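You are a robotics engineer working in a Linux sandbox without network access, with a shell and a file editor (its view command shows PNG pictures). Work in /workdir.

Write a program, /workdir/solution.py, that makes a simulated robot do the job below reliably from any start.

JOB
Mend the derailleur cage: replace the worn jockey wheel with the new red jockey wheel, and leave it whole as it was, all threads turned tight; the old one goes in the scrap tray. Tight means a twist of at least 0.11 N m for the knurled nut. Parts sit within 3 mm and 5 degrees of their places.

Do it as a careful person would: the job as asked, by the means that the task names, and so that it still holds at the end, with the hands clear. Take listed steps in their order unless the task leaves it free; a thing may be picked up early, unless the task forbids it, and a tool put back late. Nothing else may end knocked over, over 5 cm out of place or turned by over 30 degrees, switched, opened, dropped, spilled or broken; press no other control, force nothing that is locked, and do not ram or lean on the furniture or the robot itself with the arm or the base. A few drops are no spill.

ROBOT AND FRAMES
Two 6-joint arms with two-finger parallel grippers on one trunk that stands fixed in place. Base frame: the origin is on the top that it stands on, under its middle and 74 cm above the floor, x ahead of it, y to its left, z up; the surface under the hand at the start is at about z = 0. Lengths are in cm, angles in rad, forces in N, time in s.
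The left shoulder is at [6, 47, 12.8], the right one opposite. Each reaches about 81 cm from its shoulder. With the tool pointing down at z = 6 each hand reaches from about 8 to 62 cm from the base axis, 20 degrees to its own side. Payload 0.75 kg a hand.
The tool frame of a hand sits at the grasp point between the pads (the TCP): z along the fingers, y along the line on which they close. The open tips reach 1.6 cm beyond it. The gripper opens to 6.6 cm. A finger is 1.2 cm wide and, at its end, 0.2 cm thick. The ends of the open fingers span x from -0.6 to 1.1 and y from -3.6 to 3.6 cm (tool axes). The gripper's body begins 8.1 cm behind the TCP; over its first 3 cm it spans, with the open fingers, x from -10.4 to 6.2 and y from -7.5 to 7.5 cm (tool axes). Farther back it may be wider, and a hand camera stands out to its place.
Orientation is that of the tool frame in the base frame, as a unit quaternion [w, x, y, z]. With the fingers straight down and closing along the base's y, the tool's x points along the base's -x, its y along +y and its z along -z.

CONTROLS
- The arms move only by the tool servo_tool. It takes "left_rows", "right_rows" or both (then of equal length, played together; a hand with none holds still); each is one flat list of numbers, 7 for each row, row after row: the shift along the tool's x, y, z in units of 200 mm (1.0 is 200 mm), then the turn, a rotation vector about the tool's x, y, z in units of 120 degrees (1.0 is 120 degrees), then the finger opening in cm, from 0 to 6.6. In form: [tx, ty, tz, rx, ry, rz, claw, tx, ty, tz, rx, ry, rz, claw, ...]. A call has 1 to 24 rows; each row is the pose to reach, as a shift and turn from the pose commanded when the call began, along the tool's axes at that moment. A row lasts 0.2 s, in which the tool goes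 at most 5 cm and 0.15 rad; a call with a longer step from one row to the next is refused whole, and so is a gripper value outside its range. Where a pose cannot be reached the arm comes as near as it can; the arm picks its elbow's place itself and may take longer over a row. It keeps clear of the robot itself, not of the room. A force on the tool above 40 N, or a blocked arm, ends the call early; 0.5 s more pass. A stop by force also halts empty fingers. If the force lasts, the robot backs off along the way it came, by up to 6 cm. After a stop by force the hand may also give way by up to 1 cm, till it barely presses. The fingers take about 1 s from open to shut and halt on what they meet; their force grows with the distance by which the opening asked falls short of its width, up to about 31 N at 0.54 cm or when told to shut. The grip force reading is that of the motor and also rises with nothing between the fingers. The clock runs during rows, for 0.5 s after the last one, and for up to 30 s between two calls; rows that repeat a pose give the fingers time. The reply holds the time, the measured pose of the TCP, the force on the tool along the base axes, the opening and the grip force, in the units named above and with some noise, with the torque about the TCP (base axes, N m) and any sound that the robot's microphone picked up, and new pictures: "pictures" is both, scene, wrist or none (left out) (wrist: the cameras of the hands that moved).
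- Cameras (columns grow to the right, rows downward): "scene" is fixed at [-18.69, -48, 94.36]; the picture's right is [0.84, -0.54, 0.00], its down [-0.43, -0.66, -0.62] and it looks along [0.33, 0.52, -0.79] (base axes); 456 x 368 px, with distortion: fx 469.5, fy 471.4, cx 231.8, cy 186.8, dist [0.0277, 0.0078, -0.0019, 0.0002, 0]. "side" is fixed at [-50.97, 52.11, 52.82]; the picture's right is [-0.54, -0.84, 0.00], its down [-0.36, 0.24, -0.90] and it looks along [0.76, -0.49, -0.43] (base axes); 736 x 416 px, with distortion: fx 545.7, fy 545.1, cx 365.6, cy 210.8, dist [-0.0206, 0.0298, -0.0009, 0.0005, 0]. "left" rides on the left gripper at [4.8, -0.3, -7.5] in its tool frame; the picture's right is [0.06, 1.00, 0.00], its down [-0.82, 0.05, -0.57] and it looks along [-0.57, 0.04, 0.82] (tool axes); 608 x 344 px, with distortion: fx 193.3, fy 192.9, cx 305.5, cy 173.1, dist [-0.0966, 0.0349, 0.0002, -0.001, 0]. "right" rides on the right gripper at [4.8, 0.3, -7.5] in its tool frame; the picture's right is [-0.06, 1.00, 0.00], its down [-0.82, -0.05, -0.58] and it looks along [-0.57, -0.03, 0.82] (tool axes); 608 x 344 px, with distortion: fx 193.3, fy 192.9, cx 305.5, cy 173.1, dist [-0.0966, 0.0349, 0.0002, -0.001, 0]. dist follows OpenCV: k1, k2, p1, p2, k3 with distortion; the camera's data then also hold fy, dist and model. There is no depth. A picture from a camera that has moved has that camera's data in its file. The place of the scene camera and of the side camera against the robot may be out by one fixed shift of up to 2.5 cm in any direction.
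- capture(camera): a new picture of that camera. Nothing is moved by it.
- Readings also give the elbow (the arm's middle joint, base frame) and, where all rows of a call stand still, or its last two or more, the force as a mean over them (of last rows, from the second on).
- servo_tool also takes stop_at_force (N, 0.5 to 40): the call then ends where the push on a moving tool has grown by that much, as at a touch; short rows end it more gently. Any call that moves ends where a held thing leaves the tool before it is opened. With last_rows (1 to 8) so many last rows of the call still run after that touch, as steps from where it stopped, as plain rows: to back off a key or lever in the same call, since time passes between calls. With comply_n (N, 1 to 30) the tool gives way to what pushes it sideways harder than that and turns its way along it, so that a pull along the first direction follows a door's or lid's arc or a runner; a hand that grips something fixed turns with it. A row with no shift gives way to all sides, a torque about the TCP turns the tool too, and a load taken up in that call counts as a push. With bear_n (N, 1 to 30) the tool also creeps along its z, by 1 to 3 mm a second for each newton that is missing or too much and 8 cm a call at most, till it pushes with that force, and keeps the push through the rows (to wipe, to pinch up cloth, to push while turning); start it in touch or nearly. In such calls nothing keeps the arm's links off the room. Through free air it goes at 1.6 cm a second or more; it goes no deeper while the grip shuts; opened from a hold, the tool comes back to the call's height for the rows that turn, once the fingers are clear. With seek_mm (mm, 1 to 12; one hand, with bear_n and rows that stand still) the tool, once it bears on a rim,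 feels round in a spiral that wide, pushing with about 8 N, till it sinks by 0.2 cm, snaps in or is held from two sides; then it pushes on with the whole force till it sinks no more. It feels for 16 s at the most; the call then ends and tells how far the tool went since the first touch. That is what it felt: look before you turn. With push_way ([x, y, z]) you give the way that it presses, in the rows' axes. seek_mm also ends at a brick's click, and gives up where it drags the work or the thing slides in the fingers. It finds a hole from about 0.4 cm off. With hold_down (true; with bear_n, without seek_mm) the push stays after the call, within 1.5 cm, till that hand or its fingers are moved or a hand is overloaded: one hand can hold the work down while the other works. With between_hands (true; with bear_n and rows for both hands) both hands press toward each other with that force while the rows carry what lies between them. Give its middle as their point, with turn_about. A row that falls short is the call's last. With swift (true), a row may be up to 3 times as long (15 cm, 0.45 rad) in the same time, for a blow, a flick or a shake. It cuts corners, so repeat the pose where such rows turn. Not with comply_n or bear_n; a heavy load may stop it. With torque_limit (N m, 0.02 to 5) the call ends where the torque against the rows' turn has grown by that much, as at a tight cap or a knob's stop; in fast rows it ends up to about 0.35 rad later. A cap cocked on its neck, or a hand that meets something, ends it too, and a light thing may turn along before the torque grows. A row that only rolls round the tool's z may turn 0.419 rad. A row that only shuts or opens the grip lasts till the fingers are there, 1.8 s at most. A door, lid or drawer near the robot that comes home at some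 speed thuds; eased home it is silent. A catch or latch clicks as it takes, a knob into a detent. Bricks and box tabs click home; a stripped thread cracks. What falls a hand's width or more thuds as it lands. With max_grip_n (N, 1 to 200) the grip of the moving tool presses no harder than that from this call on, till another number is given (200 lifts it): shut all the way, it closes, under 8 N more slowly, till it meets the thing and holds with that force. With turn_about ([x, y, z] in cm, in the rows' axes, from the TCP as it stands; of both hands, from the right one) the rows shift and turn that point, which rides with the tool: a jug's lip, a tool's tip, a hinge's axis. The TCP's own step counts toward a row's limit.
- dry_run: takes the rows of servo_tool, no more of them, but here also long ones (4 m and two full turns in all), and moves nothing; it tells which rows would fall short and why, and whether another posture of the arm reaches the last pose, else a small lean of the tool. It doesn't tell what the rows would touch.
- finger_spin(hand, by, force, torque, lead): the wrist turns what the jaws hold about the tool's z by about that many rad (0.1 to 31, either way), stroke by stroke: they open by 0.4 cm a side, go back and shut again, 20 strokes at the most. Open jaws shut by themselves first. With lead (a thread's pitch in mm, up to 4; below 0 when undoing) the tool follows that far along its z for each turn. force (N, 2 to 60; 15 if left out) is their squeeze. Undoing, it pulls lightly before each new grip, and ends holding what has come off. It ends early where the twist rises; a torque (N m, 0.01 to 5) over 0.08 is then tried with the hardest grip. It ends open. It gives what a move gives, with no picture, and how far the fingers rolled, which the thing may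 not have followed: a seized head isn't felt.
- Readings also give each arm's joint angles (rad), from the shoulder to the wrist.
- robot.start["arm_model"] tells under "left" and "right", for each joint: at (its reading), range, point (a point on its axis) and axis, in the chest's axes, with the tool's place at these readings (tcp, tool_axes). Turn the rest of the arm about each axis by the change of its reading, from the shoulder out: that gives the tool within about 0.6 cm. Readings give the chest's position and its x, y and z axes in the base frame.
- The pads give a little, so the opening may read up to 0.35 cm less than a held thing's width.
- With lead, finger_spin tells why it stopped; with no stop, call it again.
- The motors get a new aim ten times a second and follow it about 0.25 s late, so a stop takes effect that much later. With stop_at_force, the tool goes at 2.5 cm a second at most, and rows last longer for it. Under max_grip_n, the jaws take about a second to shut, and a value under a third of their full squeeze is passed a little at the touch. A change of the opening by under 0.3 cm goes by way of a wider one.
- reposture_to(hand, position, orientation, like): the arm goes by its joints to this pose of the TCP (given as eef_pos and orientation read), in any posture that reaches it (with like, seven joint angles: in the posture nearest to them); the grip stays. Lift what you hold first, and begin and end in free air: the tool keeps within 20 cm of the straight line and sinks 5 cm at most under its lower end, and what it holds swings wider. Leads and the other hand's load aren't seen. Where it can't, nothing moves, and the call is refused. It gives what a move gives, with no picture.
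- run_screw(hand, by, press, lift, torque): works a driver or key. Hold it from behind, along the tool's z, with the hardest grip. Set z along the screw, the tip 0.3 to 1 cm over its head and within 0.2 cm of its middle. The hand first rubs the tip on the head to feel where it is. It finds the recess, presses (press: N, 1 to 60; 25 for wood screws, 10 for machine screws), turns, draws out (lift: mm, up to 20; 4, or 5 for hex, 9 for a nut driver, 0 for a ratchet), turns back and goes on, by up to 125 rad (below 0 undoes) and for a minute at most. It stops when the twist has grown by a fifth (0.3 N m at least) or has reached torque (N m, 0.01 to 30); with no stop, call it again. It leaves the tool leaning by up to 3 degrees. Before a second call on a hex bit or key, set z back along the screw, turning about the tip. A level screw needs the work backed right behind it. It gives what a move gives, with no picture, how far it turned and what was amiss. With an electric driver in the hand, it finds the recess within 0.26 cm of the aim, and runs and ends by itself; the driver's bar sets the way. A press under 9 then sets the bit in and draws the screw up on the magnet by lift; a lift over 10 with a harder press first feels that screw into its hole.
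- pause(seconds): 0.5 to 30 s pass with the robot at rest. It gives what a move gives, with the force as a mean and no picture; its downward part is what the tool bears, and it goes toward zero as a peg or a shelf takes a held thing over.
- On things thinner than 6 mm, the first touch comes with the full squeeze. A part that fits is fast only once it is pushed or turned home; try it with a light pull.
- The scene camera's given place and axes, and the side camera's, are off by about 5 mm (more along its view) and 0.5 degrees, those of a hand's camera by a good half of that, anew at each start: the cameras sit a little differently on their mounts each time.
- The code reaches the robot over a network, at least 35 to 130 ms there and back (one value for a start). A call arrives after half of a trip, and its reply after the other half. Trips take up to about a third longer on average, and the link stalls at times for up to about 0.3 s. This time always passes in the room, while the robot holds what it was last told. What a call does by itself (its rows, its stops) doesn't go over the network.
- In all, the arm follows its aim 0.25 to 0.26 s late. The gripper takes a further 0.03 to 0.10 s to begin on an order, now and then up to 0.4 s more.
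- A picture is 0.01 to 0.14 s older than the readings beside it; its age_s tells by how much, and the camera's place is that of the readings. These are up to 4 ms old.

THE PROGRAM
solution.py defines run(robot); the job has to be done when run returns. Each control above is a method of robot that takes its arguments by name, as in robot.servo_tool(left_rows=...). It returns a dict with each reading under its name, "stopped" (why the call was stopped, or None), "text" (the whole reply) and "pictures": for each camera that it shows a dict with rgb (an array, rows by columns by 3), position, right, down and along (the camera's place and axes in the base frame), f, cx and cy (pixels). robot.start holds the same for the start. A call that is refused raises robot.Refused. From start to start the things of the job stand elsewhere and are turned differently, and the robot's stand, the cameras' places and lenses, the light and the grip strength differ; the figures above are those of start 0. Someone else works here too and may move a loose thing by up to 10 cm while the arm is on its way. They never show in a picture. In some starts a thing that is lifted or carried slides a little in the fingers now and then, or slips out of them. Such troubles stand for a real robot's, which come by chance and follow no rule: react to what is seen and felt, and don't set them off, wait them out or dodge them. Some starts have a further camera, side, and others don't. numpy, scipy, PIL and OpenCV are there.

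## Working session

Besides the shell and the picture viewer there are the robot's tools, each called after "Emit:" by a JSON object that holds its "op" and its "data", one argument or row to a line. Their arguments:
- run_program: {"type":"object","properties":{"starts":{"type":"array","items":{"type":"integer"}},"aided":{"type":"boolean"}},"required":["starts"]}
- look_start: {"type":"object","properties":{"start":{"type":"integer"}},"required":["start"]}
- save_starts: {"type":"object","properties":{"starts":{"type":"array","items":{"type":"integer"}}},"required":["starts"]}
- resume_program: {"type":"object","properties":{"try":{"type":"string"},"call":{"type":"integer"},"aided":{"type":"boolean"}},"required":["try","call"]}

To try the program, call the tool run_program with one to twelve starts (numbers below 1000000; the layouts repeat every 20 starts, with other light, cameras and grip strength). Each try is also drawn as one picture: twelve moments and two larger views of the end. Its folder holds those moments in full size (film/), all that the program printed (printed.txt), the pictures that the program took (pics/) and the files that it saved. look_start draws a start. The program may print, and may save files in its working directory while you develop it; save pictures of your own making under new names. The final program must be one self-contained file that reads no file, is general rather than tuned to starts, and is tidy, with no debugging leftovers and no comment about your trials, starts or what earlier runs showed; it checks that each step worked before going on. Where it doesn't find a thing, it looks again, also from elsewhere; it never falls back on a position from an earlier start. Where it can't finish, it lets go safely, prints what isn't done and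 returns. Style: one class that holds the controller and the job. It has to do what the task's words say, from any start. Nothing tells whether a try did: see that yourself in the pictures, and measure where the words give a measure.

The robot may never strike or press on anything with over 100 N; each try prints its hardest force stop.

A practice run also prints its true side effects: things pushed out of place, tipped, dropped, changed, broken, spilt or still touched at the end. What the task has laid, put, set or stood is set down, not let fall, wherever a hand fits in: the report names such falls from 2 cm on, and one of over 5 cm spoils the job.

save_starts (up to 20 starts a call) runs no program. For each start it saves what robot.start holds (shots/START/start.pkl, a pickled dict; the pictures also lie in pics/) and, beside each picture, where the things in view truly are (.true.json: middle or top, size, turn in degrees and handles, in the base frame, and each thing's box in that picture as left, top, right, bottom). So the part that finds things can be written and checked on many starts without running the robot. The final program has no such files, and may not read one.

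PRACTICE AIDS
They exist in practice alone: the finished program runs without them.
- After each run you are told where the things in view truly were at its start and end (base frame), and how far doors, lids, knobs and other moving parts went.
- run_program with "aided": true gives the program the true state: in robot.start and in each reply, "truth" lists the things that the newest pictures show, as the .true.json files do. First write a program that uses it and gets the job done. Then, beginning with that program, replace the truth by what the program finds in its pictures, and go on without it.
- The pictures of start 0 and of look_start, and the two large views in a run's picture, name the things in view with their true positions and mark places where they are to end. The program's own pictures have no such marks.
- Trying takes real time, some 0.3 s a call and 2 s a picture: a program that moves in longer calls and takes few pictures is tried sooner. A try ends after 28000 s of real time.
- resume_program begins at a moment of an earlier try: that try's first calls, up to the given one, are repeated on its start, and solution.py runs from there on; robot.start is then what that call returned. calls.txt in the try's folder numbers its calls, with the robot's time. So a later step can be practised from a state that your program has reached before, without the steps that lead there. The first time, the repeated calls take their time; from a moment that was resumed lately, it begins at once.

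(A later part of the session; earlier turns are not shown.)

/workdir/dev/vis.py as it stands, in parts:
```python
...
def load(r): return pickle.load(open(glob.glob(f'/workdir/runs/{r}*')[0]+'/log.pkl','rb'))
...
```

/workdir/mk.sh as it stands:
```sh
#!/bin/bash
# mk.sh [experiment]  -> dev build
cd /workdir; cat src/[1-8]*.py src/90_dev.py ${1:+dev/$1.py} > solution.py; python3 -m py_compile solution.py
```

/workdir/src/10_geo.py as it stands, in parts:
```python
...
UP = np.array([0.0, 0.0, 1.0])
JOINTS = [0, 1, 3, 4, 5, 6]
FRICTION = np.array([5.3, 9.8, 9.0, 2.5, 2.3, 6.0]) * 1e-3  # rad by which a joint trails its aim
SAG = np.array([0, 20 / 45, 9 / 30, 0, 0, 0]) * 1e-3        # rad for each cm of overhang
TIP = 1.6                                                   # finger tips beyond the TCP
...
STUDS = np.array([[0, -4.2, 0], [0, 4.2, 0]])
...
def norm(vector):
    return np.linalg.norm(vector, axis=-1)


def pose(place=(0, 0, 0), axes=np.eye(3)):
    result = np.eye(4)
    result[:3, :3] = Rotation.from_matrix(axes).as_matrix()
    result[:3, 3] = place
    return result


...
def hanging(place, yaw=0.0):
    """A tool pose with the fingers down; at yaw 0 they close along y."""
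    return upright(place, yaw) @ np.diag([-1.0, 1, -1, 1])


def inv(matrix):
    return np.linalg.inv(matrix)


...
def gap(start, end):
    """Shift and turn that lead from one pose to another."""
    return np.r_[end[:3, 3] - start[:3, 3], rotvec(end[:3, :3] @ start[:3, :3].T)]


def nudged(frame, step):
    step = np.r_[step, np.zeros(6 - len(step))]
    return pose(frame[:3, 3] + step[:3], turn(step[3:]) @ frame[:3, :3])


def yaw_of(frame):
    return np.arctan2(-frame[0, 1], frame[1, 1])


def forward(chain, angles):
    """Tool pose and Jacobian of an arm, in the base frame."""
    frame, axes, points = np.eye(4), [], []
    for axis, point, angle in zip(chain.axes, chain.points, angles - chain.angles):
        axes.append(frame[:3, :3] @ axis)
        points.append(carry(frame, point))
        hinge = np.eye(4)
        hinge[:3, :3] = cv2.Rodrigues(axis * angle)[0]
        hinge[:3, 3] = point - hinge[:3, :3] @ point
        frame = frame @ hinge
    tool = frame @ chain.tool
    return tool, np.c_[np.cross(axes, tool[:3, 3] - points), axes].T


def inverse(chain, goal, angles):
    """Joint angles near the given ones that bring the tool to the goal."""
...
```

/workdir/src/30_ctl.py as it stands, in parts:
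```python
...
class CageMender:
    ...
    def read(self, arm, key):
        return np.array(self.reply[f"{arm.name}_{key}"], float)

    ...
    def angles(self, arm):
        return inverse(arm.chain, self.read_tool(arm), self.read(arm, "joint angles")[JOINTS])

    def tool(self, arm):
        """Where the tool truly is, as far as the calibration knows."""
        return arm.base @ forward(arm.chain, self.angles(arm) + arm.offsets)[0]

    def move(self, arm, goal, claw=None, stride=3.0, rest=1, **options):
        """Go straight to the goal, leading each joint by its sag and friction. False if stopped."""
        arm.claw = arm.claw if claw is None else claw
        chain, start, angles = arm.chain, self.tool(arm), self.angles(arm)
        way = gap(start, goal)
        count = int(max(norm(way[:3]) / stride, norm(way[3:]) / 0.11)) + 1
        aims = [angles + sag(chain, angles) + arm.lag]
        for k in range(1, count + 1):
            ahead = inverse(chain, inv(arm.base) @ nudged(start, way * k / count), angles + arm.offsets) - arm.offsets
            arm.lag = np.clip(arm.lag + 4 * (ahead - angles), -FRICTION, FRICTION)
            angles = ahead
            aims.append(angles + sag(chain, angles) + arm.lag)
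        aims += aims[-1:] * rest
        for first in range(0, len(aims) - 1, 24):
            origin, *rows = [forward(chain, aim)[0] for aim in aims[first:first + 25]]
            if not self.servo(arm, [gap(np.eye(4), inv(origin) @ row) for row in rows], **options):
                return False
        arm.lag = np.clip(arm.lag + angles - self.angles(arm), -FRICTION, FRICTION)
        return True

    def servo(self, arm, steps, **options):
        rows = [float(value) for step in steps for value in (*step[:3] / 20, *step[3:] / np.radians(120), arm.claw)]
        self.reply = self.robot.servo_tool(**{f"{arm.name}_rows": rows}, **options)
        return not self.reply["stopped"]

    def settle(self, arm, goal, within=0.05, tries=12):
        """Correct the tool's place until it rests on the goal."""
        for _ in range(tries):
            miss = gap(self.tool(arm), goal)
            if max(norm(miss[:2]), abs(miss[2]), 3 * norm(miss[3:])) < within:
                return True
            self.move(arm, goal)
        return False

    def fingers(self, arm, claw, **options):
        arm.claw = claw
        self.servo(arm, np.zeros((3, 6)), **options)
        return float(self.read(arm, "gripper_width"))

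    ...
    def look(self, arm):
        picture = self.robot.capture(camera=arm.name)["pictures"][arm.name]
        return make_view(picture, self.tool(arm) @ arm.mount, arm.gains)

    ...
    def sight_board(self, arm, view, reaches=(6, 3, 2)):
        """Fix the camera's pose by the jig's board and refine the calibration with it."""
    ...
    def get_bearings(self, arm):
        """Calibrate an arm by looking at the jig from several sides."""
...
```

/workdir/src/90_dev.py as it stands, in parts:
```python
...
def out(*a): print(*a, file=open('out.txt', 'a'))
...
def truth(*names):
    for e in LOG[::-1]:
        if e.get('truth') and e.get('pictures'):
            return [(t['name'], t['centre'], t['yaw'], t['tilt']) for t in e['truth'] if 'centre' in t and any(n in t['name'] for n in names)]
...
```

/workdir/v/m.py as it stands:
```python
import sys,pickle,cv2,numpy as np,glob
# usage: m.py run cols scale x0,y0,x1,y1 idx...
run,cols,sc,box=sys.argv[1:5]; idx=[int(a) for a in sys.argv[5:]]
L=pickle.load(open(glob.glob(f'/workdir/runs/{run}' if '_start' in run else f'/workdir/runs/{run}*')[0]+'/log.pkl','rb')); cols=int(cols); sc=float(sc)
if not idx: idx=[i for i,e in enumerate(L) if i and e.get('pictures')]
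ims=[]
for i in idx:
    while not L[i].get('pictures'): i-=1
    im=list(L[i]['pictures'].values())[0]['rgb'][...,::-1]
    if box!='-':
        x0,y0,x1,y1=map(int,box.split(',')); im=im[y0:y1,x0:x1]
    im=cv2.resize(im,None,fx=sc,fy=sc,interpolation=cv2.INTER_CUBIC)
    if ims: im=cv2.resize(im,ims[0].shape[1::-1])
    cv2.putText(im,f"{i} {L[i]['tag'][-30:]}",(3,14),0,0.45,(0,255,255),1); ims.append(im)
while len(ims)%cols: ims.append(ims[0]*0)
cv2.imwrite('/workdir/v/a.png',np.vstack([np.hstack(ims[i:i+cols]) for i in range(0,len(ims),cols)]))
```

View /workdir/v/a.png

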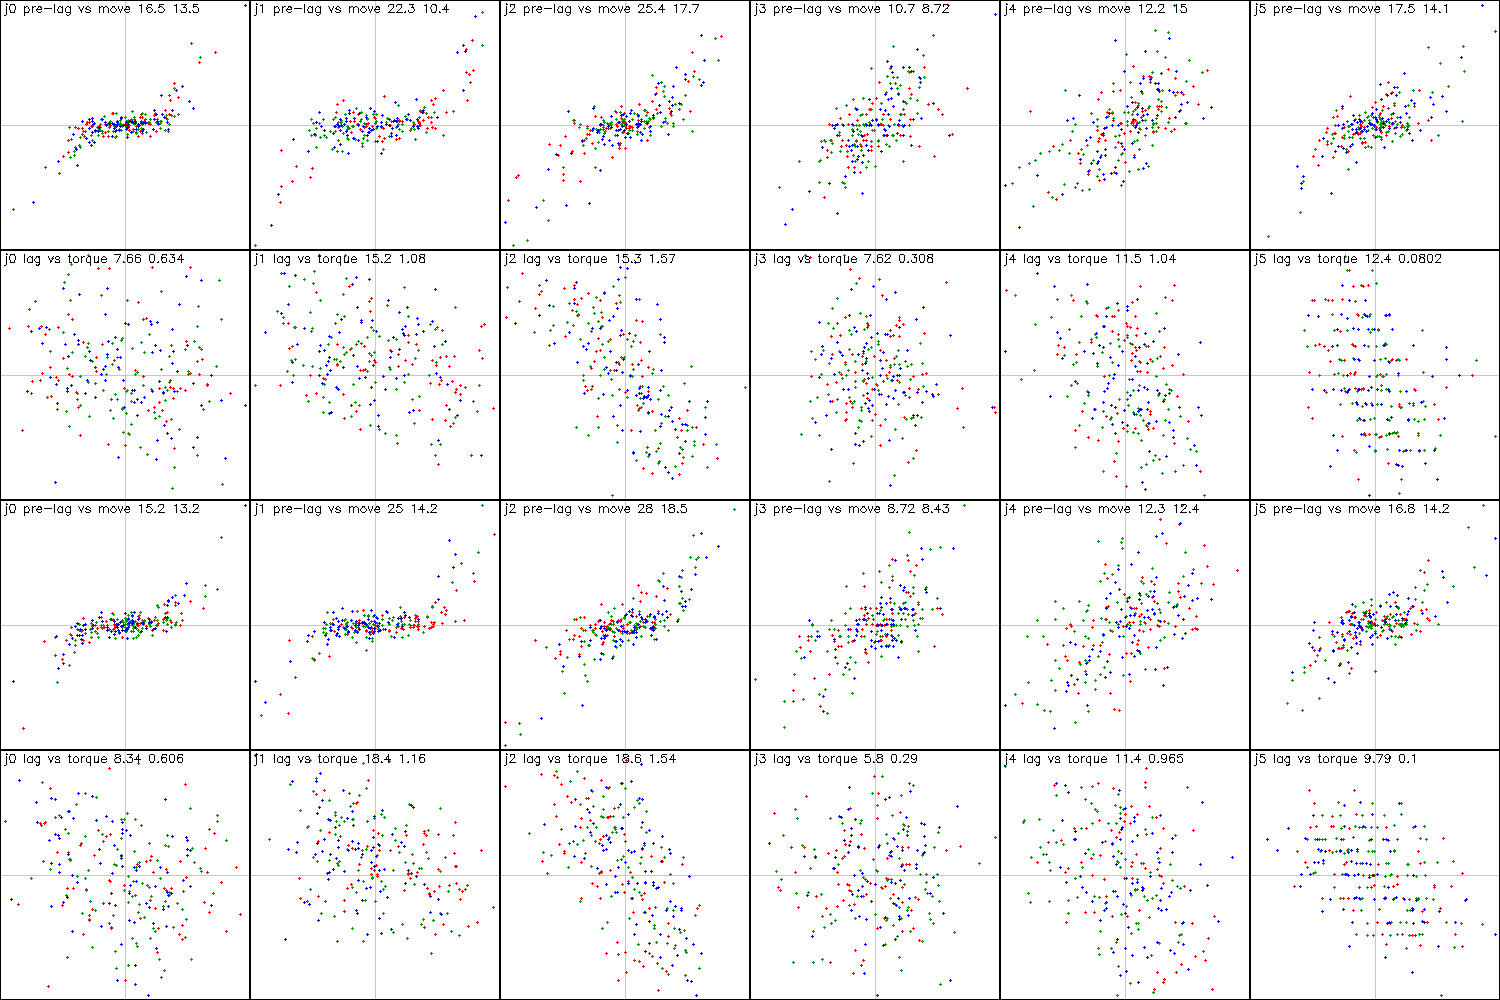

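```bash
cd /workdir && python3 - <<'E'
import numpy as np
np.set_printoptions(precision=2,suppress=True,linewidth=200)
for s in(0,221):
    D=np.load(f'runs/007_start{s}/D.npy'); C,Q,T=D[:,:6]*1e3,D[:,6:12]*1e3,D[:,12:]; C=C-(C-Q).mean(0)
    X=np.c_[C[1:]-Q[:-1],C[:-1]-Q[:-1]]; dq=Q[1:]-Q[:-1]
    for j in(3,4):
        A=np.c_[X,dq[:,:3],np.ones(len(X))]; v=np.linalg.lstsq(A,dq[:,j],rcond=None)[0]; r=dq[:,j]-A@v
        print(s,j,v,'res',r.std().round(2),'lag sd',(C-Q)[:,j].std().round(2))
    l=(C-Q); print(np.corrcoef(l.T)); print('ac',[[np.corrcoef(l[k:,j],l[:-k,j])[0,1].round(2).item() for k in(1,2,3,5,10)] for j in (3,4)])
    print(l[:60,4].round(0))
E
```

```text
0 3 [ 0.11 -0.02  0.04  0.44 -0.16  0.02  0.01  0.02  0.04  0.17  0.18 -0.04 -0.4  -0.02 -0.11  0.01] res 1.63 lag sd 2.26
0 4 [ 0.05 -0.12  0.14  0.13  0.8  -0.02  0.04  0.09  0.13 -0.12 -0.12  0.02 -0.07  0.36 -0.64 -0.05] res 2.72 lag sd 3.68
[[ 1.   -0.06  0.15 -0.08 -0.13  0.1 ]
 [-0.06  1.   -0.14  0.06  0.13 -0.11]
 [ 0.15 -0.14  1.   -0.21 -0.13  0.12]
 [-0.08  0.06 -0.21  1.    0.03 -0.23]
 [-0.13  0.13 -0.13  0.03  1.   -0.01]
 [ 0.1  -0.11  0.12 -0.23 -0.01  1.  ]]
ac [[0.4, 0.27, 0.18, 0.05, -0.06], [0.32, 0.11, 0.06, -0.0, -0.09]]
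[ 2.  1.  5.  5.  4. -1.  4.  2.  5.  3.  6.  2.  1.  0.  2.  4.  1.  2. -3.  5. -3.  2.  1.  1.  1. -2. -3. -1.  5. -3. -2. -2. -6.  2.  3.  1.  0.  1. -4. -5.  7.  2. -0. -1. -5. -4. -6.  1.  1.
 -5.  2. -4.  0. -2. -1. -1. -1. -5. -1. -1.]
221 3 [ 0.18 -0.   -0.04  0.47  0.01  0.   -0.01  0.04  0.04  0.15 -0.    0.02 -0.5  -0.15 -0.04 -0.01] res 1.47 lag sd 2.06
221 4 [ 0.02 -0.06  0.2  -0.05  0.74  0.    0.07  0.11  0.07  0.01 -0.13  0.07 -0.07  0.14 -0.63 -0.01] res 3.03 lag sd 4.18
[[ 1.   -0.04  0.03 -0.21  0.    0.21]
 [-0.04  1.   -0.21  0.02  0.05 -0.07]
 [ 0.03 -0.21  1.    0.1  -0.28  0.07]
 [-0.21  0.02  0.1   1.   -0.05 -0.19]
 [ 0.    0.05 -0.28 -0.05  1.   -0.07]
 [ 0.21 -0.07  0.07 -0.19 -0.07  1.  ]]
ac [[0.37, 0.05, -0.01, 0.05, -0.0], [0.47, 0.26, 0.19, 0.22, 0.01]]
[13.  6.  2.  3.  2.  3.  3.  8.  3. -1.  4.  8.  8.  6.  1.  2.  2.  0.  6.  2.  7. -5. -3.  4.  3.  1. -0.  8.  5. -2. -4.  1. -1. -2. -7. -2. -4. -1. -3. -4.  3. -0. -8. -2. -1.  6. -0. -1.  1.
  1. -1.  8.  5.  4.  5.  7.  3.  1. -0.  5.]
```

```bash
cd /workdir && cat > dev/t2.py <<'E'
import pickle,itertools
exec(open('/workdir/src/10_geo.py').read())
st=pickle.load(open('/workdir/shots/0/start.pkl','rb')); m=st['arm_model']['right']
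ch=Record(angles=np.array(m['at'])[JOINTS],points=np.array(m['point'])[JOINTS]+[0,0,12.8],axes=np.array(m['axis'])[JOINTS],tool=pose(np.array(m['tcp'])+[0,0,12.8],np.array(m['tool_axes']).T))
J=forward(ch,inverse(ch,hanging([12,-3,10],.5),ch.angles))[1]
B0=np.array([5,12.5,8,2,2,6])*1e-3; N=np.array([.7,1,1.3,1.5,2.5,1.2])*1e-3
rng=np.random.default_rng(0); n=3000; res=[]
for k,f,kw,cap in itertools.product((1,2,3,5),(.5,.7,.85,1),(0,.5,1),(.5,1,2)):
    B=B0*rng.uniform(.75,1.25,(n,6)); F=B0*f*[1,1,1,kw,kw,1]; s=rng.choice([-1,1],(n,6)); q=rng.normal(size=(n,6))*.004; c=q+s*B; lag=s*F; done=np.full(n,30)
    for it in range(30):
        e=-q+np.linalg.solve(J,np.r_[rng.normal(size=(3,n))*.008,rng.normal(size=(3,n))*.0006]).T; x=q@J.T
        done=np.where((done==30)&(norm(x[:,:2])<.06)&(abs(x[:,2])<.06),it,done)
        new=np.clip(lag+np.clip(k*e,-cap*F,cap*F),-F,F); c=c+e+new-lag; lag=new
        l=c+rng.normal(size=(n,6))*N-q; d=l-np.clip(l,-B,B)*.92; q=q+d
        back=np.clip(lag+e-d,-F,F); c=c; 
        # the next move starts from the belief, which holds the clipped lag
        c=c; lag=back
    res.append((done.mean(),np.percentile(done,90),k,f,kw,cap))
for r in sorted(res)[:10]+sorted(res)[-2:]: print(r)
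E
python3 dev/t2.py
```

```text
(np.float64(3.613), np.float64(6.0), 5, 0.85, 0.5, 2)
(np.float64(3.752666666666667), np.float64(7.0), 5, 0.85, 1, 2)
(np.float64(3.776), np.float64(7.0), 5, 0.85, 0, 2)
(np.float64(3.8423333333333334), np.float64(6.0), 5, 0.7, 1, 2)
(np.float64(3.845666666666667), np.float64(6.0), 5, 0.7, 0, 2)
(np.float64(3.85), np.float64(6.0), 5, 0.7, 0.5, 2)
(np.float64(4.102), np.float64(8.0), 5, 1, 0.5, 2)
(np.float64(4.175666666666666), np.float64(8.0), 5, 1, 1, 2)
(np.float64(4.256666666666667), np.float64(8.0), 5, 1, 0, 2)
(np.float64(4.325666666666667), np.float64(8.0), 3, 0.85, 0.5, 2)
(np.float64(7.105), np.float64(12.0), 1, 0.5, 0, 0.5)
(np.float64(7.190666666666667), np.float64(12.0), 1, 0.5, 0.5, 0.5)
```

```bash
cd /workdir && python3 - <<'E'
import re
def sub(f,a,b):
    s=open(f).read(); assert a in s,a; open(f,'w').write(s.replace(a,b))
sub('src/10_geo.py','[5.3, 9.8, 9.0, 2.5, 2.3, 6.0]','[4.3, 10., 6.5, 0.7, 0.5, 4.5]')
sub('src/30_ctl.py','''    def fingers(self''','''    def roll(self, arm, angle, rise=0.0, pace=0.4, **options):
        """Turn the tool about its own axis, anticlockwise as seen from above."""
        shares = np.linspace(0, 1, int(abs(angle) / pace) + 2)[1:, None]
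        arm.lag[5] = -np.sign(angle) * FRICTION[5]
        return self.servo(arm, shares * [0, 0, -rise, 0, 0, -angle], **options)

    def fingers(self''')
sub('src/30_ctl.py','np.zeros((3, 6))','np.zeros((2, 6))')
E
cat > dev/sub.py <<'E'
def sub(f,a,b):
    f='/workdir/src/'+f; s=open(f).read(); assert s.count(a)==1,(s.count(a),a); open(f,'w').write(s.replace(a,b))
E
cat > dev/x3.py <<'E'
def experiment(j):
    a = j.right; j.get_bearings(a)
    def put(spot, tipz, claw, yaw=0):
        j.move(a, nudged(j.tool(a), UP * (12.5 - j.tool(a)[2, 3])), stride=0.5); j.look(a)
        G = hanging([*spot, 12.5], yaw); j.move(a, G); j.look(a)
        G = hanging([*spot, tipz + TIP + .5], yaw); j.move(a, G); j.settle(a, G, .1)
        G = nudged(G, -UP * .65); j.move(a, G, stride=.3); j.look(a)
        j.fingers(a, claw); j.move(a, nudged(G, UP * 3), stride=1); j.look(a); out(truth('nut', 'plate', 'seal', 'cover', 'worn')); j.move(a, hanging([*spot, 12.5], yaw)); j.look(a)
    for k, s in enumerate(STUDS):
        yaw = 0.0; z = 7.45
        G = hanging(s + UP * 11, yaw); j.move(a, G, 3.0); j.settle(a, G, .1); out('board', j.sight_board(a, j.look(a)))
        for n in range(26):
            G = hanging(s + UP * (z + TIP), yaw); j.move(a, G, stride=0.5); j.settle(a, G, .08)
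            j.fingers(a, 0)
            if n % 4 == 0: j.look(a); out(n, truth('nut'))
            j.roll(a, np.pi); z += .05
            T = j.tool(a); j.move(a, nudged(T, UP * .4)); rise = j.tool(a)[2, 3] - T[2, 3]; out('rise', n, rise)
            if rise > .22: break
            j.move(a, T); j.fingers(a, 3.0); j.roll(a, -np.pi)
        j.look(a); out(n, truth('nut'))
        put([5.5, -4.5 + 4 * k], 1.5 + .35, 3)
    G = hanging([0, 0, 11], np.pi / 2); j.move(a, G, 2); j.settle(a, G, .1); j.sight_board(a, j.look(a))
    G = hanging([0, 0, 7.3 + TIP], np.pi / 2); j.move(a, G, stride=.5); j.settle(a, G, .07); j.fingers(a, 0); j.look(a)
    put([11.5, -6], .6, 2, np.pi / 2)
    for z0, claw, spot in ((6.2, 3.2, [8, -14]), (5.8, 3.8, [2, -14]), (5.0, 6.6, [9, -24])):
        G = hanging(STUDS[0] + UP * 11, 0); j.move(a, G, claw); j.settle(a, G, .1); j.sight_board(a, j.look(a))
        G = hanging(STUDS[0] + UP * (z0 + .1 + TIP), 0); j.move(a, G, stride=.5); j.settle(a, G, .06); j.look(a); j.fingers(a, 0); j.look(a)
        put(spot, .1, claw, np.pi / 2)
    for p, yaw in (([0, -4.2, 9], 0), ([0, -10, 7], 1.57), ([4, -8, 8], 2.4)):
        j.move(a, hanging([*p[:2], 12], yaw)); j.move(a, hanging(p, yaw)); j.sight_board(a, j.look(a)); j.move(a, hanging([*p[:2], 12], yaw))
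E
./mk.sh x3
```

```text
(no output)
```

Emit:
{"op": "run_program", "data": {
  "starts": [0],
  "aided": true
}}

```text
start 0: the program ran to its end; ended at 921 s after 895 calls; force stops 26, the hardest at 64 N; side effects: none; picture: runs/008_start0/film.png
truly, at the start (base frame, cm): red jockey wheel middle [12.0, 4.2, 5.4], turned -90.0 degrees; bearing seal middle [12.0, 4.2, 6.0], turned -90.0 degrees; red jockey wheel middle [10.4, -23.2, 2.2], turned -62.0 degrees; bearing seal middle [12.0, -4.2, 6.0], turned -90.0 degrees; cage plate middle [12.0, 0.0, 7.3], turned -90.0 degrees; knurled nut middle [12.0, 4.2, 7.7], turned -90.0 degrees; knurled nut middle [12.0, -4.2, 7.7], turned -90.0 degrees; worn jockey wheel middle [12.0, -4.2, 5.4], turned -90.0 degrees; scrap tray top [12.0, 28.0, 0.4], turned -90.0 degrees; oil can middle [49.8, 43.0, 9.3], turned -104.0 degrees; masking tape middle [52.2, -43.0, 1.3], turned -76.0 degrees; scrap tray middle [12.0, 28.0, 1.5], turned -90.0 degrees; leaflet middle [43.2, -1.1, 13.3], turned -88.0 degrees; wheel rest middle [10.4, -23.2, 0.9], turned -62.0 degrees
truly, at the end (base frame, cm): red jockey wheel middle [12.0, 4.2, 5.4], turned -90.0 degrees; bearing seal middle [12.0, 4.2, 6.0], turned -90.0 degrees; red jockey wheel middle [10.4, -23.2, 2.2], turned -62.0 degrees; bearing seal middle [12.0, -4.2, 6.0], turned -90.0 degrees; cage plate middle [12.0, -0.1, 7.3], turned -90.0 degrees; knurled nut middle [12.0, 4.2, 7.7], turned -89.0 degrees; knurled nut middle [31.7, -1.4, 1.0], turned 156.0 degrees; worn jockey wheel middle [12.0, -4.2, 5.4], turned -90.0 degrees; scrap tray top [12.0, 28.0, 0.4], turned -90.0 degrees; wheel rest middle [10.4, -23.2, 0.9], turned -62.0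 degrees; oil can middle [49.8, 43.0, 9.3], turned -104.0 degrees; leaflet middle [43.2, -1.1, 13.3], turned -88.0 degrees; scrap tray middle [12.0, 28.0, 1.5], turned -90.0 degrees
calls 896 pics 69 cpu 28
```

```bash
cd /workdir && f=runs/008_start0/out.txt; sed -n 18,62p $f | cut -c1-200; grep -E "^rise|^[0-9]+ \[" $f | cut -c1-120 | awk '/rise/{printf "r%s:%.2f ",$2,$3; next}{print}' | head -20; grep -iE "stop|force on" $f | cut -c1-250 | head -5
```

```text
20 settle/move r 26.6 [-0.04 -4.17 10.96] tilt [-0.   0.3] yaw -0 F [-0.8 -4.5 -0.5] Mz 0.04 w 3.0 g 0.0  
21 PIC look
board True
22 move r 28.3 [ 0.07 -3.98  9.27] tilt [-0.1 -0.2] yaw -0 F [-0.7  0.5  1.1] Mz -0.03 w 3.0 g 0.1  
23 settle/move r 29.3 [ 0.03 -4.18  8.79] tilt [ 0.  -0.1] yaw -0 F [0.8 5.7 0.7] Mz -0.04 w 3.01 g 0.3  
24 settle/move r 30.3 [ 0.04 -4.14  9.03] tilt [0.  0.3] yaw 0 F [ 0.1  4.5 -0.4] Mz -0.04 w 3.0 g 0.1  
25 fingers r 31.5 [ 0.04 -4.24  9.03] tilt [0.2 0.1] yaw 0 F [1.3 3.3 0.1] Mz 0.03 w 1.77 g 30.8  
26 PIC look
0 [('knurled nut', [12.0, 4.2, 7.7], -90.0, 0), ('knurled nut', [12.0, -4.2, 7.7], -90.0, 0)]
27 roll r 33.7 [-0.07 -4.25  9.08] tilt [0.  0.1] yaw 180 F [-0.4  2.9 -0.3] Mz -0.05 w 1.76 g 31.2  
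28 move r 34.8 [-0.07 -4.26  9.08] tilt [0.  0.1] yaw -180 F [ -0.5   2.7 -11.1] Mz -0.08 w 1.76 g 30.8  
rise 0 -0.00013162431931412755
29 move r 35.8 [-0.08 -4.26  9.08] tilt [0.  0.1] yaw -180 F [ 0.   1.7 -9.2] Mz 0.0 w 1.76 g 30.9  
30 fingers r 37.1 [-0.08 -4.32  9.24] tilt [ 0. -0.] yaw -180 F [-0.1  1.3 -1.5] Mz -0.01 w 3.04 g 0.0  
31 roll r 39.2 [-0.17 -4.38  9.35] tilt [-0.1 -0.2] yaw 1 F [ 0.4 -0.7 -2. ] Mz 0.0 w 3.04 g 0.0  
32 move r 40.2 [ 0.11 -4.25  9.07] tilt [ 0.  -0.1] yaw -0 F [-0.4 -4.5  0.1] Mz 0.01 w 3.04 g 0.0  
33 settle/move r 41.2 [ 0.18 -4.19  9.04] tilt [0.  0.1] yaw -0 F [ 0.3 -3.4  0.5] Mz 0.06 w 3.04 g 0.0  
34 settle/move r 42.1 [ 0.04 -4.07  9.07] tilt [0.  0.3] yaw -0 F [-0.2 -0.9 -1. ] Mz -0.04 w 3.04 g 0.1  
35 settle/move r 43.1 [ 0.   -4.24  9.08] tilt [-0.1 -0.2] yaw -0 F [ 0.2 -2.  -0.8] Mz -0.07 w 3.04 g 0.1  
36 fingers r 44.7 [-0.05 -4.23  9.08] tilt [-0.1 -0.2] yaw 0 F [-0.4 -0.8 -0.9] Mz -0.03 w 1.74 g 31.6  
37 roll r 46.9 [-0.01 -4.23  9.13] tilt [ 0.1 -0.2] yaw 180 F [-0.3 -0.6  0.7] Mz -0.02 w 1.77 g 30.8  
38 move r 47.9 [-0.03 -4.23  9.13] tilt [ 0.1 -0.2] yaw -180 F [ 1.2  2.  -8.6] Mz -0.05 w 1.77 g 31.1  
rise 1 0.00018671848241602618
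39 move r 48.9 [-0.01 -4.25  9.15] tilt [ 0.1 -0.4] yaw -180 F [ 1.3  0.6 -9.7] Mz -0.01 w 1.77 g 31.1  
40 fingers r 50.0 [-0.02 -4.27  9.41] tilt [ 0.1 -0.5] yaw -180 F [ 0.5 -0.8 -1.4] Mz -0.01 w 2.97 g 0.0  
41 roll r 52.2 [-0.1  -4.13  9.61] tilt [-0.1 -0. ] yaw 1 F [-0.1  2.  -1.8] Mz 0.03 w 2.97 g 0.0  
42 move r 53.2 [ 0.03 -4.22  9.29] tilt [ 0.1 -0. ] yaw -1 F [-0.5  1.2  0.9] Mz 0.01 w 2.97 g 0.1  
43 settle/move r 54.2 [ 0.06 -4.2   8.93] tilt [0.  0.1] yaw -0 F [-0.9  0.7  1.6] Mz -0.05 w 2.97 g 0.1  
44 settle/move r 55.2 [ 0.   -4.33  8.97] tilt [-0.1 -0.4] yaw 0 F [-0.3 -2.8  0.1] Mz -0.04 w 2.97 g 0.0  
45 settle/move r 56.1 [-0.02 -4.32  9.15] tilt [-0.1 -0.5] yaw 0 F [ 0.5 -2.7 -2.1] Mz 0.01 w 2.97 g 0.1  
46 settle/move r 57.1 [ 0.01 -4.23  9.16] tilt [-0.1 -0.1] yaw -0 F [ 0.6  1.8 -1.8] Mz 0.02 w 2.97 g 0.0  
47 fingers r 58.3 [ 0.01 -4.25  9.15] tilt [-0.1 -0.1] yaw -0 F [0.6 1.3 1.2] Mz -0.04 w 1.77 g 31.2  
48 roll r 60.6 [-0.11 -4.25  9.21] tilt [0.1 0. ] yaw 179 F [1.2 1.3 0.4] Mz -0.09 w 1.77 g 31.3  
49 move r 61.6 [-0.12 -4.26  9.22] tilt [0.1 0. ] yaw 180 F [ 0.   1.4 -9.5] Mz 0.04 w 1.77 g 31.2  
rise 2 0.00992498596163216
50 move r 62.6 [-0.11 -4.26  9.22] tilt [ 0.2 -0.1] yaw 179 F [-0.2 -1.1 -9.9] Mz 0.05 w 1.77 g 30.8  
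51 fingers r 63.8 [-0.08 -4.15  9.35] tilt [0.3 0.1] yaw 179 F [ 0.2 -0.4 -1.8] Mz 0.01 w 2.97 g 0.1  
52 roll r 65.9 [-0.12 -3.98  9.6 ] tilt [0.1 0.3] yaw -0 F [ 0.   1.6 -0.7] Mz 0.02 w 2.97 g 0.1  
53 move r 66.9 [ 0.21 -4.29  9.2 ] tilt [-0.1  0.2] yaw -0 F [-0.8  1.7 -0.2] Mz -0.02 w 2.97 g 0.0  
54 settle/move r 68.0 [ 0.11 -4.31  9.15] tilt [ 0.2 -0.1] yaw -0 F [-0.5 -2.4 -0.2] Mz -0.01 w 2.97 g 0.1  
55 settle/move r 69.0 [ 0.07 -4.31  9.12] tilt [ 0.2 -0.4] yaw -0 F [-0.7 -4.7 -1.2] Mz -0.02 w 2.97 g 0.1  
56 settle/move r 69.9 [ 0.01 -4.26  9.17] tilt [ 0.  -0.2] yaw 0 F [-0.1 -2.5 -1.4] Mz -0.04 w 2.97 g 0.1  
57 fingers r 71.1 [-0.04 -4.24  9.19] tilt [-0.2 -0.3] yaw 0 F [-0.3 -2.8 -0.3] Mz -0.04 w 1.76 g 30.5  
58 roll r 73.3 [-0.01 -4.25  9.22] tilt [-0.1 -0.2] yaw 180 F [ 0.6 -3.7 -0.5] Mz -0.02 w 1.74 g 30.8  
59 move r 74.2 [-0.03 -4.25  9.23] tilt [-0.1 -0.2] yaw -180 F [  0.5   2.8 -12.7] Mz -0.05 w 1.74 g 30.9  
0 [('knurled nut', [12.0, 4.2, 7.7], -90.0, 0), ('knurled nut', [12.0, -4.2, 7.7], -90.0, 0)]
r0:-0.00 r1:0.00 r2:0.01 r3:0.01 4 [('knurled nut', [12.0, 4.2, 7.7], -90.0, 0), ('knurled nut', [12.0, -4.2, 7.9], -95.0, 0)]
r4:0.01 r5:0.01 r6:-0.00 r7:0.01 8 [('knurled nut', [12.0, 4.2, 7.7], -90.0, 0), ('knurled nut', [12.0, -4.2, 8.1], -95.0, 0)]
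r8:0.01 r9:0.01 r10:0.01 r11:0.00 12 [('knurled nut', [12.0, 4.2, 7.7], -90.0, 0), ('knurled nut', [12.0, -4.2, 8.3], -94.0, 0)]
r12:0.30 12 [('knurled nut', [12.0, 4.2, 7.7], -90.0, 0), ('knurled nut', [12.0, -4.0, 8.6], 86.0, 1)]
0 [('knurled nut', [12.0, 4.2, 7.7], -90.0, 0), ('knurled nut', [31.7, -1.4, 1.0], 156.0, 90)]
r0:0.07 r1:-0.02 r2:0.03 r3:0.02 4 [('knurled nut', [12.0, 4.2, 7.7], -90.0, 0), ('knurled nut', [31.7, -1.4, 1.0], 156.0, 90)]
r4:-0.02 r5:-0.01 r6:-0.03 r7:-0.01 8 [('knurled nut', [12.0, 4.2, 7.7], -90.0, 0), ('knurled nut', [31.7, -1.4, 1.0], 156.0, 90)]
r8:-0.05 r9:0.08 r10:0.01 r11:0.02 12 [('knurled nut', [12.0, 4.2, 7.7], -90.0, 0), ('knurled nut', [31.7, -1.4, 1.0], 156.0, 90)]
r12:-0.02 r13:0.11 r14:-0.01 r15:0.00 16 [('knurled nut', [12.0, 4.2, 7.7], -90.0, 0), ('knurled nut', [31.7, -1.4, 1.0], 156.0, 90)]
r16:0.00 r17:-0.01 r18:-0.00 r19:-0.02 20 [('knurled nut', [12.0, 4.2, 7.7], -90.0, 0), ('knurled nut', [31.7, -1.4, 1.0], 156.0, 90)]
r20:0.00 r21:0.02 r22:-0.03 r23:-0.04 24 [('knurled nut', [12.0, 4.2, 7.7], -90.0, 0), ('knurled nut', [31.7, -1.4, 1.0], 156.0, 90)]
r24:0.00 r25:0.00 25 [('knurled nut', [12.0, 4.2, 7.7], -90.0, 0), ('knurled nut', [31.7, -1.4, 1.0], 156.0, 90)]
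776 settle/move r 781.9 [ 0.07 -4.19  8.76] tilt [0.2 0.6] yaw 0 F [0.  1.4 0.4] Mz -0.01 w 3.38 g 0.1  stopped in row 2 (right hand): the force on the tool passed its limit at 42 N (the readings are from after the stop); the commanded pose is now th
777 settle/move r 783.4 [ 0.14 -3.94  8.71] tilt [0.3 1.4] yaw -0 F [-0.3 -3.9  9.2] Mz 0.07 w 3.31 g 5.0   stops so far: 1, the hardest at 42 N
778 settle/move r 784.4 [ 0.14 -3.94  8.71] tilt [0.3 1.3] yaw -0 F [-0.3 -5.2 14.6] Mz -0.05 w 3.31 g 4.9   stops so far: 1, the hardest at 42 N
779 settle/move r 785.4 [ 0.16 -3.93  8.69] tilt [-0.1  1.2] yaw -0 F [-0.9 -5.6 22.9] Mz -0.01 w 3.31 g 5.2   stops so far: 1, the hardest at 42 N
780 settle/move r 786.4 [ 0.17 -3.93  8.68] tilt [-0.1  1.2] yaw -0 F [ 0.3 -6.4 29.1] Mz 0.02 w 3.31 g 4.8   stops so far: 1, the hardest at 42 N
```

```bash
cd /workdir && f=runs/008_start0/out.txt; grep -m1 -B4 -A36 "^rise 12" $f | cut -c1-160; grep -m1 "stopped in row" $f | cut -c 150-500
```

```text
151 PIC look
12 [('knurled nut', [12.0, 4.2, 7.7], -90.0, 0), ('knurled nut', [12.0, -4.2, 8.3], -94.0, 0)]
152 roll r 190.7 [-0.03 -4.18  9.74] tilt [-0.  -0.2] yaw 179 F [ 0.2 -3.7  0.6] Mz -0.04 w 1.77 g 31.1  
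153 move r 191.7 [-0.04 -4.08 10.04] tilt [ 0.1 -0.1] yaw -180 F [-0.7  0.3 -2.9] Mz -0.03 w 1.77 g 30.8  
rise 12 0.30144975043070943
154 PIC look
12 [('knurled nut', [12.0, 4.2, 7.7], -90.0, 0), ('knurled nut', [12.0, -4.0, 8.6], 86.0, 1)]
155 put/move r 193.6 [-0.08 -4.12 12.49] tilt [0.  0.1] yaw -180 F [-0.2 -0.6 -2.9] Mz 0.01 w 1.77 g 30.5  
156 PIC put/look
157 put/move r 196.9 [ 2.25 -4.23 12.68] tilt [0.1 0.3] yaw -105 F [-0.7 -3.9  0.1] Mz -0.02 w 1.77 g 31.0  
158 put/move r 197.7 [ 2.27 -4.23 12.69] tilt [0.5 0.2] yaw -105 F [-0.7 -2.2 -1.6] Mz 0.02 w 1.77 g 30.6  
159 PIC put/look
160 put/move r 198.6 [ 2.16 -4.18 12.69] tilt [0.6 0.4] yaw -104 F [-0.2 -1.6 -0.7] Mz -0.02 w 1.77 g 30.7  
161 put/settle/move r 199.4 [ 2.08 -4.05 12.68] tilt [1.  0.4] yaw -104 F [ 0.4 -1.8  0.6] Mz 0.05 w 1.77 g 30.5  
162 put/settle/move r 200.2 [ 1.97 -4.05 12.66] tilt [1.3 0.3] yaw -104 F [-0.2 -2.9 -0.4] Mz 0.02 w 1.77 g 31.5  
163 put/settle/move r 201.1 [ 1.89 -3.95 12.64] tilt [2.  0.4] yaw -103 F [ 0.1 -0.5  0.1] Mz 0.03 w 1.77 g 30.9  
164 put/settle/move r 201.9 [ 1.81 -3.87 12.63] tilt [1.8 0.7] yaw -103 F [0.3 0.  1.3] Mz -0.04 w 1.77 g 30.5  
165 put/settle/move r 202.7 [ 1.75 -3.83 12.65] tilt [2.2 0.8] yaw -103 F [1.1 0.3 1.3] Mz 0.02 w 1.77 g 30.7  
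166 put/settle/move r 203.5 [ 1.52 -3.74 12.63] tilt [2.6 0.8] yaw -102 F [0.9 0.  1.3] Mz 0.0 w 1.77 g 31.1  
167 put/settle/move r 204.3 [ 1.45 -3.69 12.61] tilt [2.8 0.8] yaw -102 F [0.  0.7 1.6] Mz 0.01 w 1.77 g 31.3  
168 put/settle/move r 205.1 [ 1.42 -3.71 12.59] tilt [2.9 0.7] yaw -102 F [-0.6 -0.4 -0.3] Mz -0.04 w 1.77 g 30.9  
169 put/settle/move r 205.9 [ 1.25 -3.66 12.43] tilt [3.1 1. ] yaw -101 F [ 0.5  0.8 -0.2] Mz -0.05 w 1.77 g 31.0  
170 put/settle/move r 206.7 [ 1.17 -3.68 12.34] tilt [3.6 0.8] yaw -101 F [-0.2  1.6  0.8] Mz 0.01 w 1.77 g 31.4  
171 put/settle/move r 207.5 [ 1.06 -3.7  12.33] tilt [3.9 0.6] yaw -101 F [0.4 2.1 0.5] Mz 0.01 w 1.77 g 31.0  
172 put/settle/move r 208.3 [ 0.92 -3.62 12.22] tilt [4.3 0.9] yaw -100 F [0.1 1.  1.1] Mz 0.02 w 1.77 g 31.4  
173 put/move r 209.2 [ 0.91 -3.73 12.22] tilt [4.4 0.6] yaw -100 F [ 0.5 -0.7  1. ] Mz 0.02 w 1.77 g 31.5  
174 put/move r 210.1 [ 0.62 -3.64 11.97] tilt [5.  0.7] yaw -99 F [0.4 1.5 0.6] Mz -0.04 w 1.77 g 31.0  
175 PIC put/look
176 put/fingers r 211.4 [ 0.61 -3.66 11.95] tilt [5.  0.6] yaw -99 F [ 0.8  1.3 -0.2] Mz -0.05 w 2.97 g 0.1  
177 put/move r 212.2 [ 0.51 -3.66 11.94] tilt [5.4 0.6] yaw -99 F [0.6 1.6 1.4] Mz 0.04 w 2.97 g 0.1  
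178 PIC put/look
[('bearing seal', [12.0, 4.2, 6.0], -90.0, 0), ('bearing seal', [12.0, -4.2, 6.0], -90.0, 0), ('cage plate', [12.0, 0.0, 7.3], -90.0, 0), ('knurled nut', [12.0,
179 put/move r 213.1 [ 0.38 -3.63 11.95] tilt [5.7 0.6] yaw -98 F [0.4 1.3 0.3] Mz 0.01 w 2.97 g 0.0  
180 PIC put/look
181 move r 213.9 [ 0.35 -3.57 11.86] tilt [5.8 0.9] yaw -98 F [-0.4  1.8  0.6] Mz 0.01 w 2.97 g 0.0  
182 settle/move r 214.8 [ 0.11 -3.54 11.86] tilt [5.9 0.9] yaw -98 F [0.4 0.6 0.3] Mz -0.03 w 2.97 g 0.0  
183 settle/move r 215.6 [ 0.01 -3.54 11.88] tilt [6.3 0.8] yaw -97 F [-0.3  0.   0. ] Mz 0.03 w 2.97 g 0.1  
184 settle/move r 216.5 [-0.17 -3.57 11.88] tilt [6.7 0.7] yaw -97 F [ 0.2 -1.7 -0.4] Mz 0.05 w 2.97 g 0.1  
185 settle/move r 217.4 [-0.21 -3.51 11.88] tilt [6.9 0.8] yaw -97 F [-0.3 -1.2  0.2] Mz 0.02 w 2.97 g 0.1  
186 settle/move r 218.2 [-0.28 -3.43 11.89] tilt [7. 1.] yaw -96 F [ 1.2 -1.6  0.1] Mz -0.02 w 2.97 g 0.0  
187 settle/move r 219.0 [-0.54 -3.41 11.88] tilt [7.4 1. ] yaw -96 F [ 0.6 -1.6  0.3] Mz -0.04 w 2.97 g 0.0  
he tool passed its limit at 42 N (the readings are from after the stop); the commanded pose is now the measured one stops so far: 1, the hardest at 42 N stopped in row 2 (right hand): the force on the tool passed its limit at 42 N (the readings are from after the stop); the commanded pose is now the measured one
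```

```bash
cd /workdir && python3 - <<'E'
import sys; sys.path.insert(0,'dev')
from sub import sub
sub('10_geo.py','''def forward(chain''','''def wrapped(angle, period=2 * np.pi):
    return (angle + period / 2) % period - period / 2


def forward(chain''')
sub('30_ctl.py','''        way = gap(start, goal)
        count = int(max(norm(way[:3]) / stride, norm(way[3:]) / 0.11)) + 1
''','''        spin = np.r_[0, 0, 0, UP] * (wrapped(yaw_of(goal) - yaw_of(start) - angles[5]) + angles[5])
        way = gap(start, nudged(goal, -spin))
        count = int(max(norm(way[:3]) / stride, (norm(way[3:]) + norm(spin)) / 0.12)) + 1
''')
sub('30_ctl.py','''            ahead = inverse(chain, inv(arm.base) @ nudged(start, way * k / count), angles + arm.offsets) - arm.offsets
''','''            stage = nudged(nudged(start, way * k / count), spin * k / count)
            ahead = inverse(chain, inv(arm.base) @ stage, angles + arm.offsets) - arm.offsets
''')
sub('30_ctl.py','rest=1, **options','rest=1, touching=False, **options')
sub('30_ctl.py','''        arm.lag = np.clip(arm.lag + angles - self.angles(arm), -FRICTION, FRICTION)
''','''        arm.lag = np.clip(arm.lag + angles - self.angles(arm), *np.outer([-1, 1], FRICTION + 0.06 * touching))
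''')
sub('30_ctl.py','''        return not self.reply["stopped"]''','''        if self.reply["stopped"]:
            arm.lag = np.zeros(6)
        return not self.reply["stopped"]''')
sub('30_ctl.py','''            self.move(arm, goal)
        return False''','''            if norm(self.read(arm, "contact_force")) > 11 or not self.move(arm, goal):
                break
        return False''')
s=open('dev/x3.py').read()
s=s.replace("UP * .4))","UP * .35), touching=True)").replace("j.move(a, T);","j.move(a, T, touching=True);").replace("rise > .22","rise > .15").replace("stride=.3)","stride=.3, touching=True)")
open('dev/x3.py','w').write(s)
E
./mk.sh x3
```

```text
(no output)
```

Emit:
{"op": "run_program", "data": {
  "starts": [0],
  "aided": true
}}

```text
start 0: the program ran to its end; ended at 581 s after 488 calls; force stops 0; side effects: none; picture: runs/009_start0/film.png
truly, at the start (base frame, cm): red jockey wheel middle [12.0, 4.2, 5.4], turned -90.0 degrees; bearing seal middle [12.0, 4.2, 6.0], turned -90.0 degrees; red jockey wheel middle [10.4, -23.2, 2.2], turned -62.0 degrees; bearing seal middle [12.0, -4.2, 6.0], turned -90.0 degrees; cage plate middle [12.0, 0.0, 7.3], turned -90.0 degrees; knurled nut middle [12.0, 4.2, 7.7], turned -90.0 degrees; knurled nut middle [12.0, -4.2, 7.7], turned -90.0 degrees; worn jockey wheel middle [12.0, -4.2, 5.4], turned -90.0 degrees; scrap tray top [12.0, 28.0, 0.4], turned -90.0 degrees; oil can middle [49.8, 43.0, 9.3], turned -104.0 degrees; masking tape middle [52.2, -43.0, 1.3], turned -76.0 degrees; scrap tray middle [12.0, 28.0, 1.5], turned -90.0 degrees; leaflet middle [43.2, -1.1, 13.3], turned -88.0 degrees; wheel rest middle [10.4, -23.2, 0.9], turned -62.0 degrees
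truly, at the end (base frame, cm): red jockey wheel middle [12.0, 4.2, 5.4], turned -90.0 degrees; bearing seal middle [12.0, 4.2, 6.0], turned -90.0 degrees; dust cover middle [12.0, 4.2, 6.4], turned -90.0 degrees; red jockey wheel middle [10.4, -23.2, 2.2], turned -62.0 degrees; bearing seal middle [14.0, -14.1, 0.2], turned 0.0 degrees; dust cover middle [20.1, -13.9, 0.2], turned 0.0 degrees; cage plate middle [23.8, -6.1, 0.7], turned -90.0 degrees; knurled nut middle [17.6, -0.4, 2.0], turned -109.0 degrees; knurled nut middle [17.5, -4.4, 2.0], turned 88.0 degrees; worn jockey wheel middle [21.2, -24.0, 0.4], turned 0.0 degrees; scrap tray top [12.0, 28.0, 0.4], turned -90.0 degrees; wheel rest middle [10.4, -23.2, 0.9], turned -62.0 degrees; oil can middle [49.8, 43.0, 9.3], turned -104.0 degrees; leaflet middle [43.2, -1.1, 13.3], turned -88.0 degrees; scrap tray middle [12.0, 28.0, 1.5], turned -90.0 degrees
calls 489 pics 66 cpu 9
```

```bash
cd /workdir && f=runs/009_start0/out.txt; grep -n "PIC" $f | awk -F'[: ]' '{printf "%s:%s ",$2,$4}' | tail -c 900; echo; grep " fingers r" $f | tail -4 | cut -c1-130;  grep -B2 "put/fingers" $f | grep move | cut -c1-130; python3 v/m.py 009 6 1 176,20,436,200 $(grep PIC $f | tail -42 | cut -d' ' -f1)
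```

```text
6:get_bearings/find_jig/look 8:get_bearings/look 10:get_bearings/look 12:get_bearings/look 14:get_bearings/look 16:get_bearings/look 18:get_bearings/look 21:look 27:look 62:look 104:look 144:look 172:look 174:put/look 177:put/look 182:put/look 185:put/look 187:put/look 192:look 198:look 246:look 303:look 348:look 351:look 353:put/look 356:put/look 365:put/look 368:put/look 370:put/look 373:look 381:look 383:put/look 385:put/look 389:put/look 392:put/look 394:put/look 397:look 411:look 413:look 415:put/look 417:put/look 422:put/look 425:put/look 427:put/look 433:look 435:look 437:look 439:put/look 441:put/look 446:put/look 449:put/look 451:put/look 453:look 456:look 458:look 460:put/look 462:put/look 471:put/look 474:put/look 476:put/look 479:look 483:look 487:look 
380 fingers r 460.1 [-0.06  0.09  8.98] tilt [-0.1  0.1] yaw 90 F [ 0.4 -2.4 -0.3] Mz -0.04 w 0.49 g 31.7  
412 fingers r 492.6 [-0.01 -4.23  7.92] tilt [ 0.  -0.1] yaw -0 F [ 0.2  0.1 -1.2] Mz 0.03 w 1.96 g 31.1  
436 fingers r 519.4 [ 0.02 -4.18  7.46] tilt [-0.1 -0.2] yaw -0 F [0.6 2.2 5.6] Mz 0.0 w 2.56 g 31.3  
457 fingers r 544.5 [ 0.01 -4.25  6.63] tilt [-0.3 -0. ] yaw 0 F [-0.5 -0.3  4.1] Mz -0.02 w 5.31 g 31.0  
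181 put/move r 228.8 [ 5.5  -4.47  3.64] tilt [ 0.2 -0.1] yaw 0 F [-1.2 -1.6  9.1] Mz -0.02 w 1.77 g 31.1  
364 put/move r 442.9 [ 5.55 -0.37  3.44] tilt [0.2 0.6] yaw -0 F [0.2 1.7 0.3] Mz 0.0 w 1.78 g 30.6  
388 put/move r 468.4 [11.38 -6.04  2.31] tilt [-0.1  0.2] yaw 90 F [-0.1 -0.5 10.8] Mz -0.06 w 0.49 g 31.2  
421 put/move r 504.0 [  8.05 -13.91   1.69] tilt [-0. -0.] yaw 90 F [-0.6 -1.4 11.7] Mz 0.06 w 1.96 g 31.0  
445 put/move r 531.3 [  1.96 -14.1    1.69] tilt [ 0.2 -0.2] yaw 90 F [-0.2 -2.1 10.7] Mz 0.05 w 2.56 g 30.7  
470 put/move r 560.5 [  9.05 -23.93   1.63] tilt [-0.   0.1] yaw 90 F [-0.2 -0.3  5.8] Mz 0.0 w 5.31 g 30.9  
```

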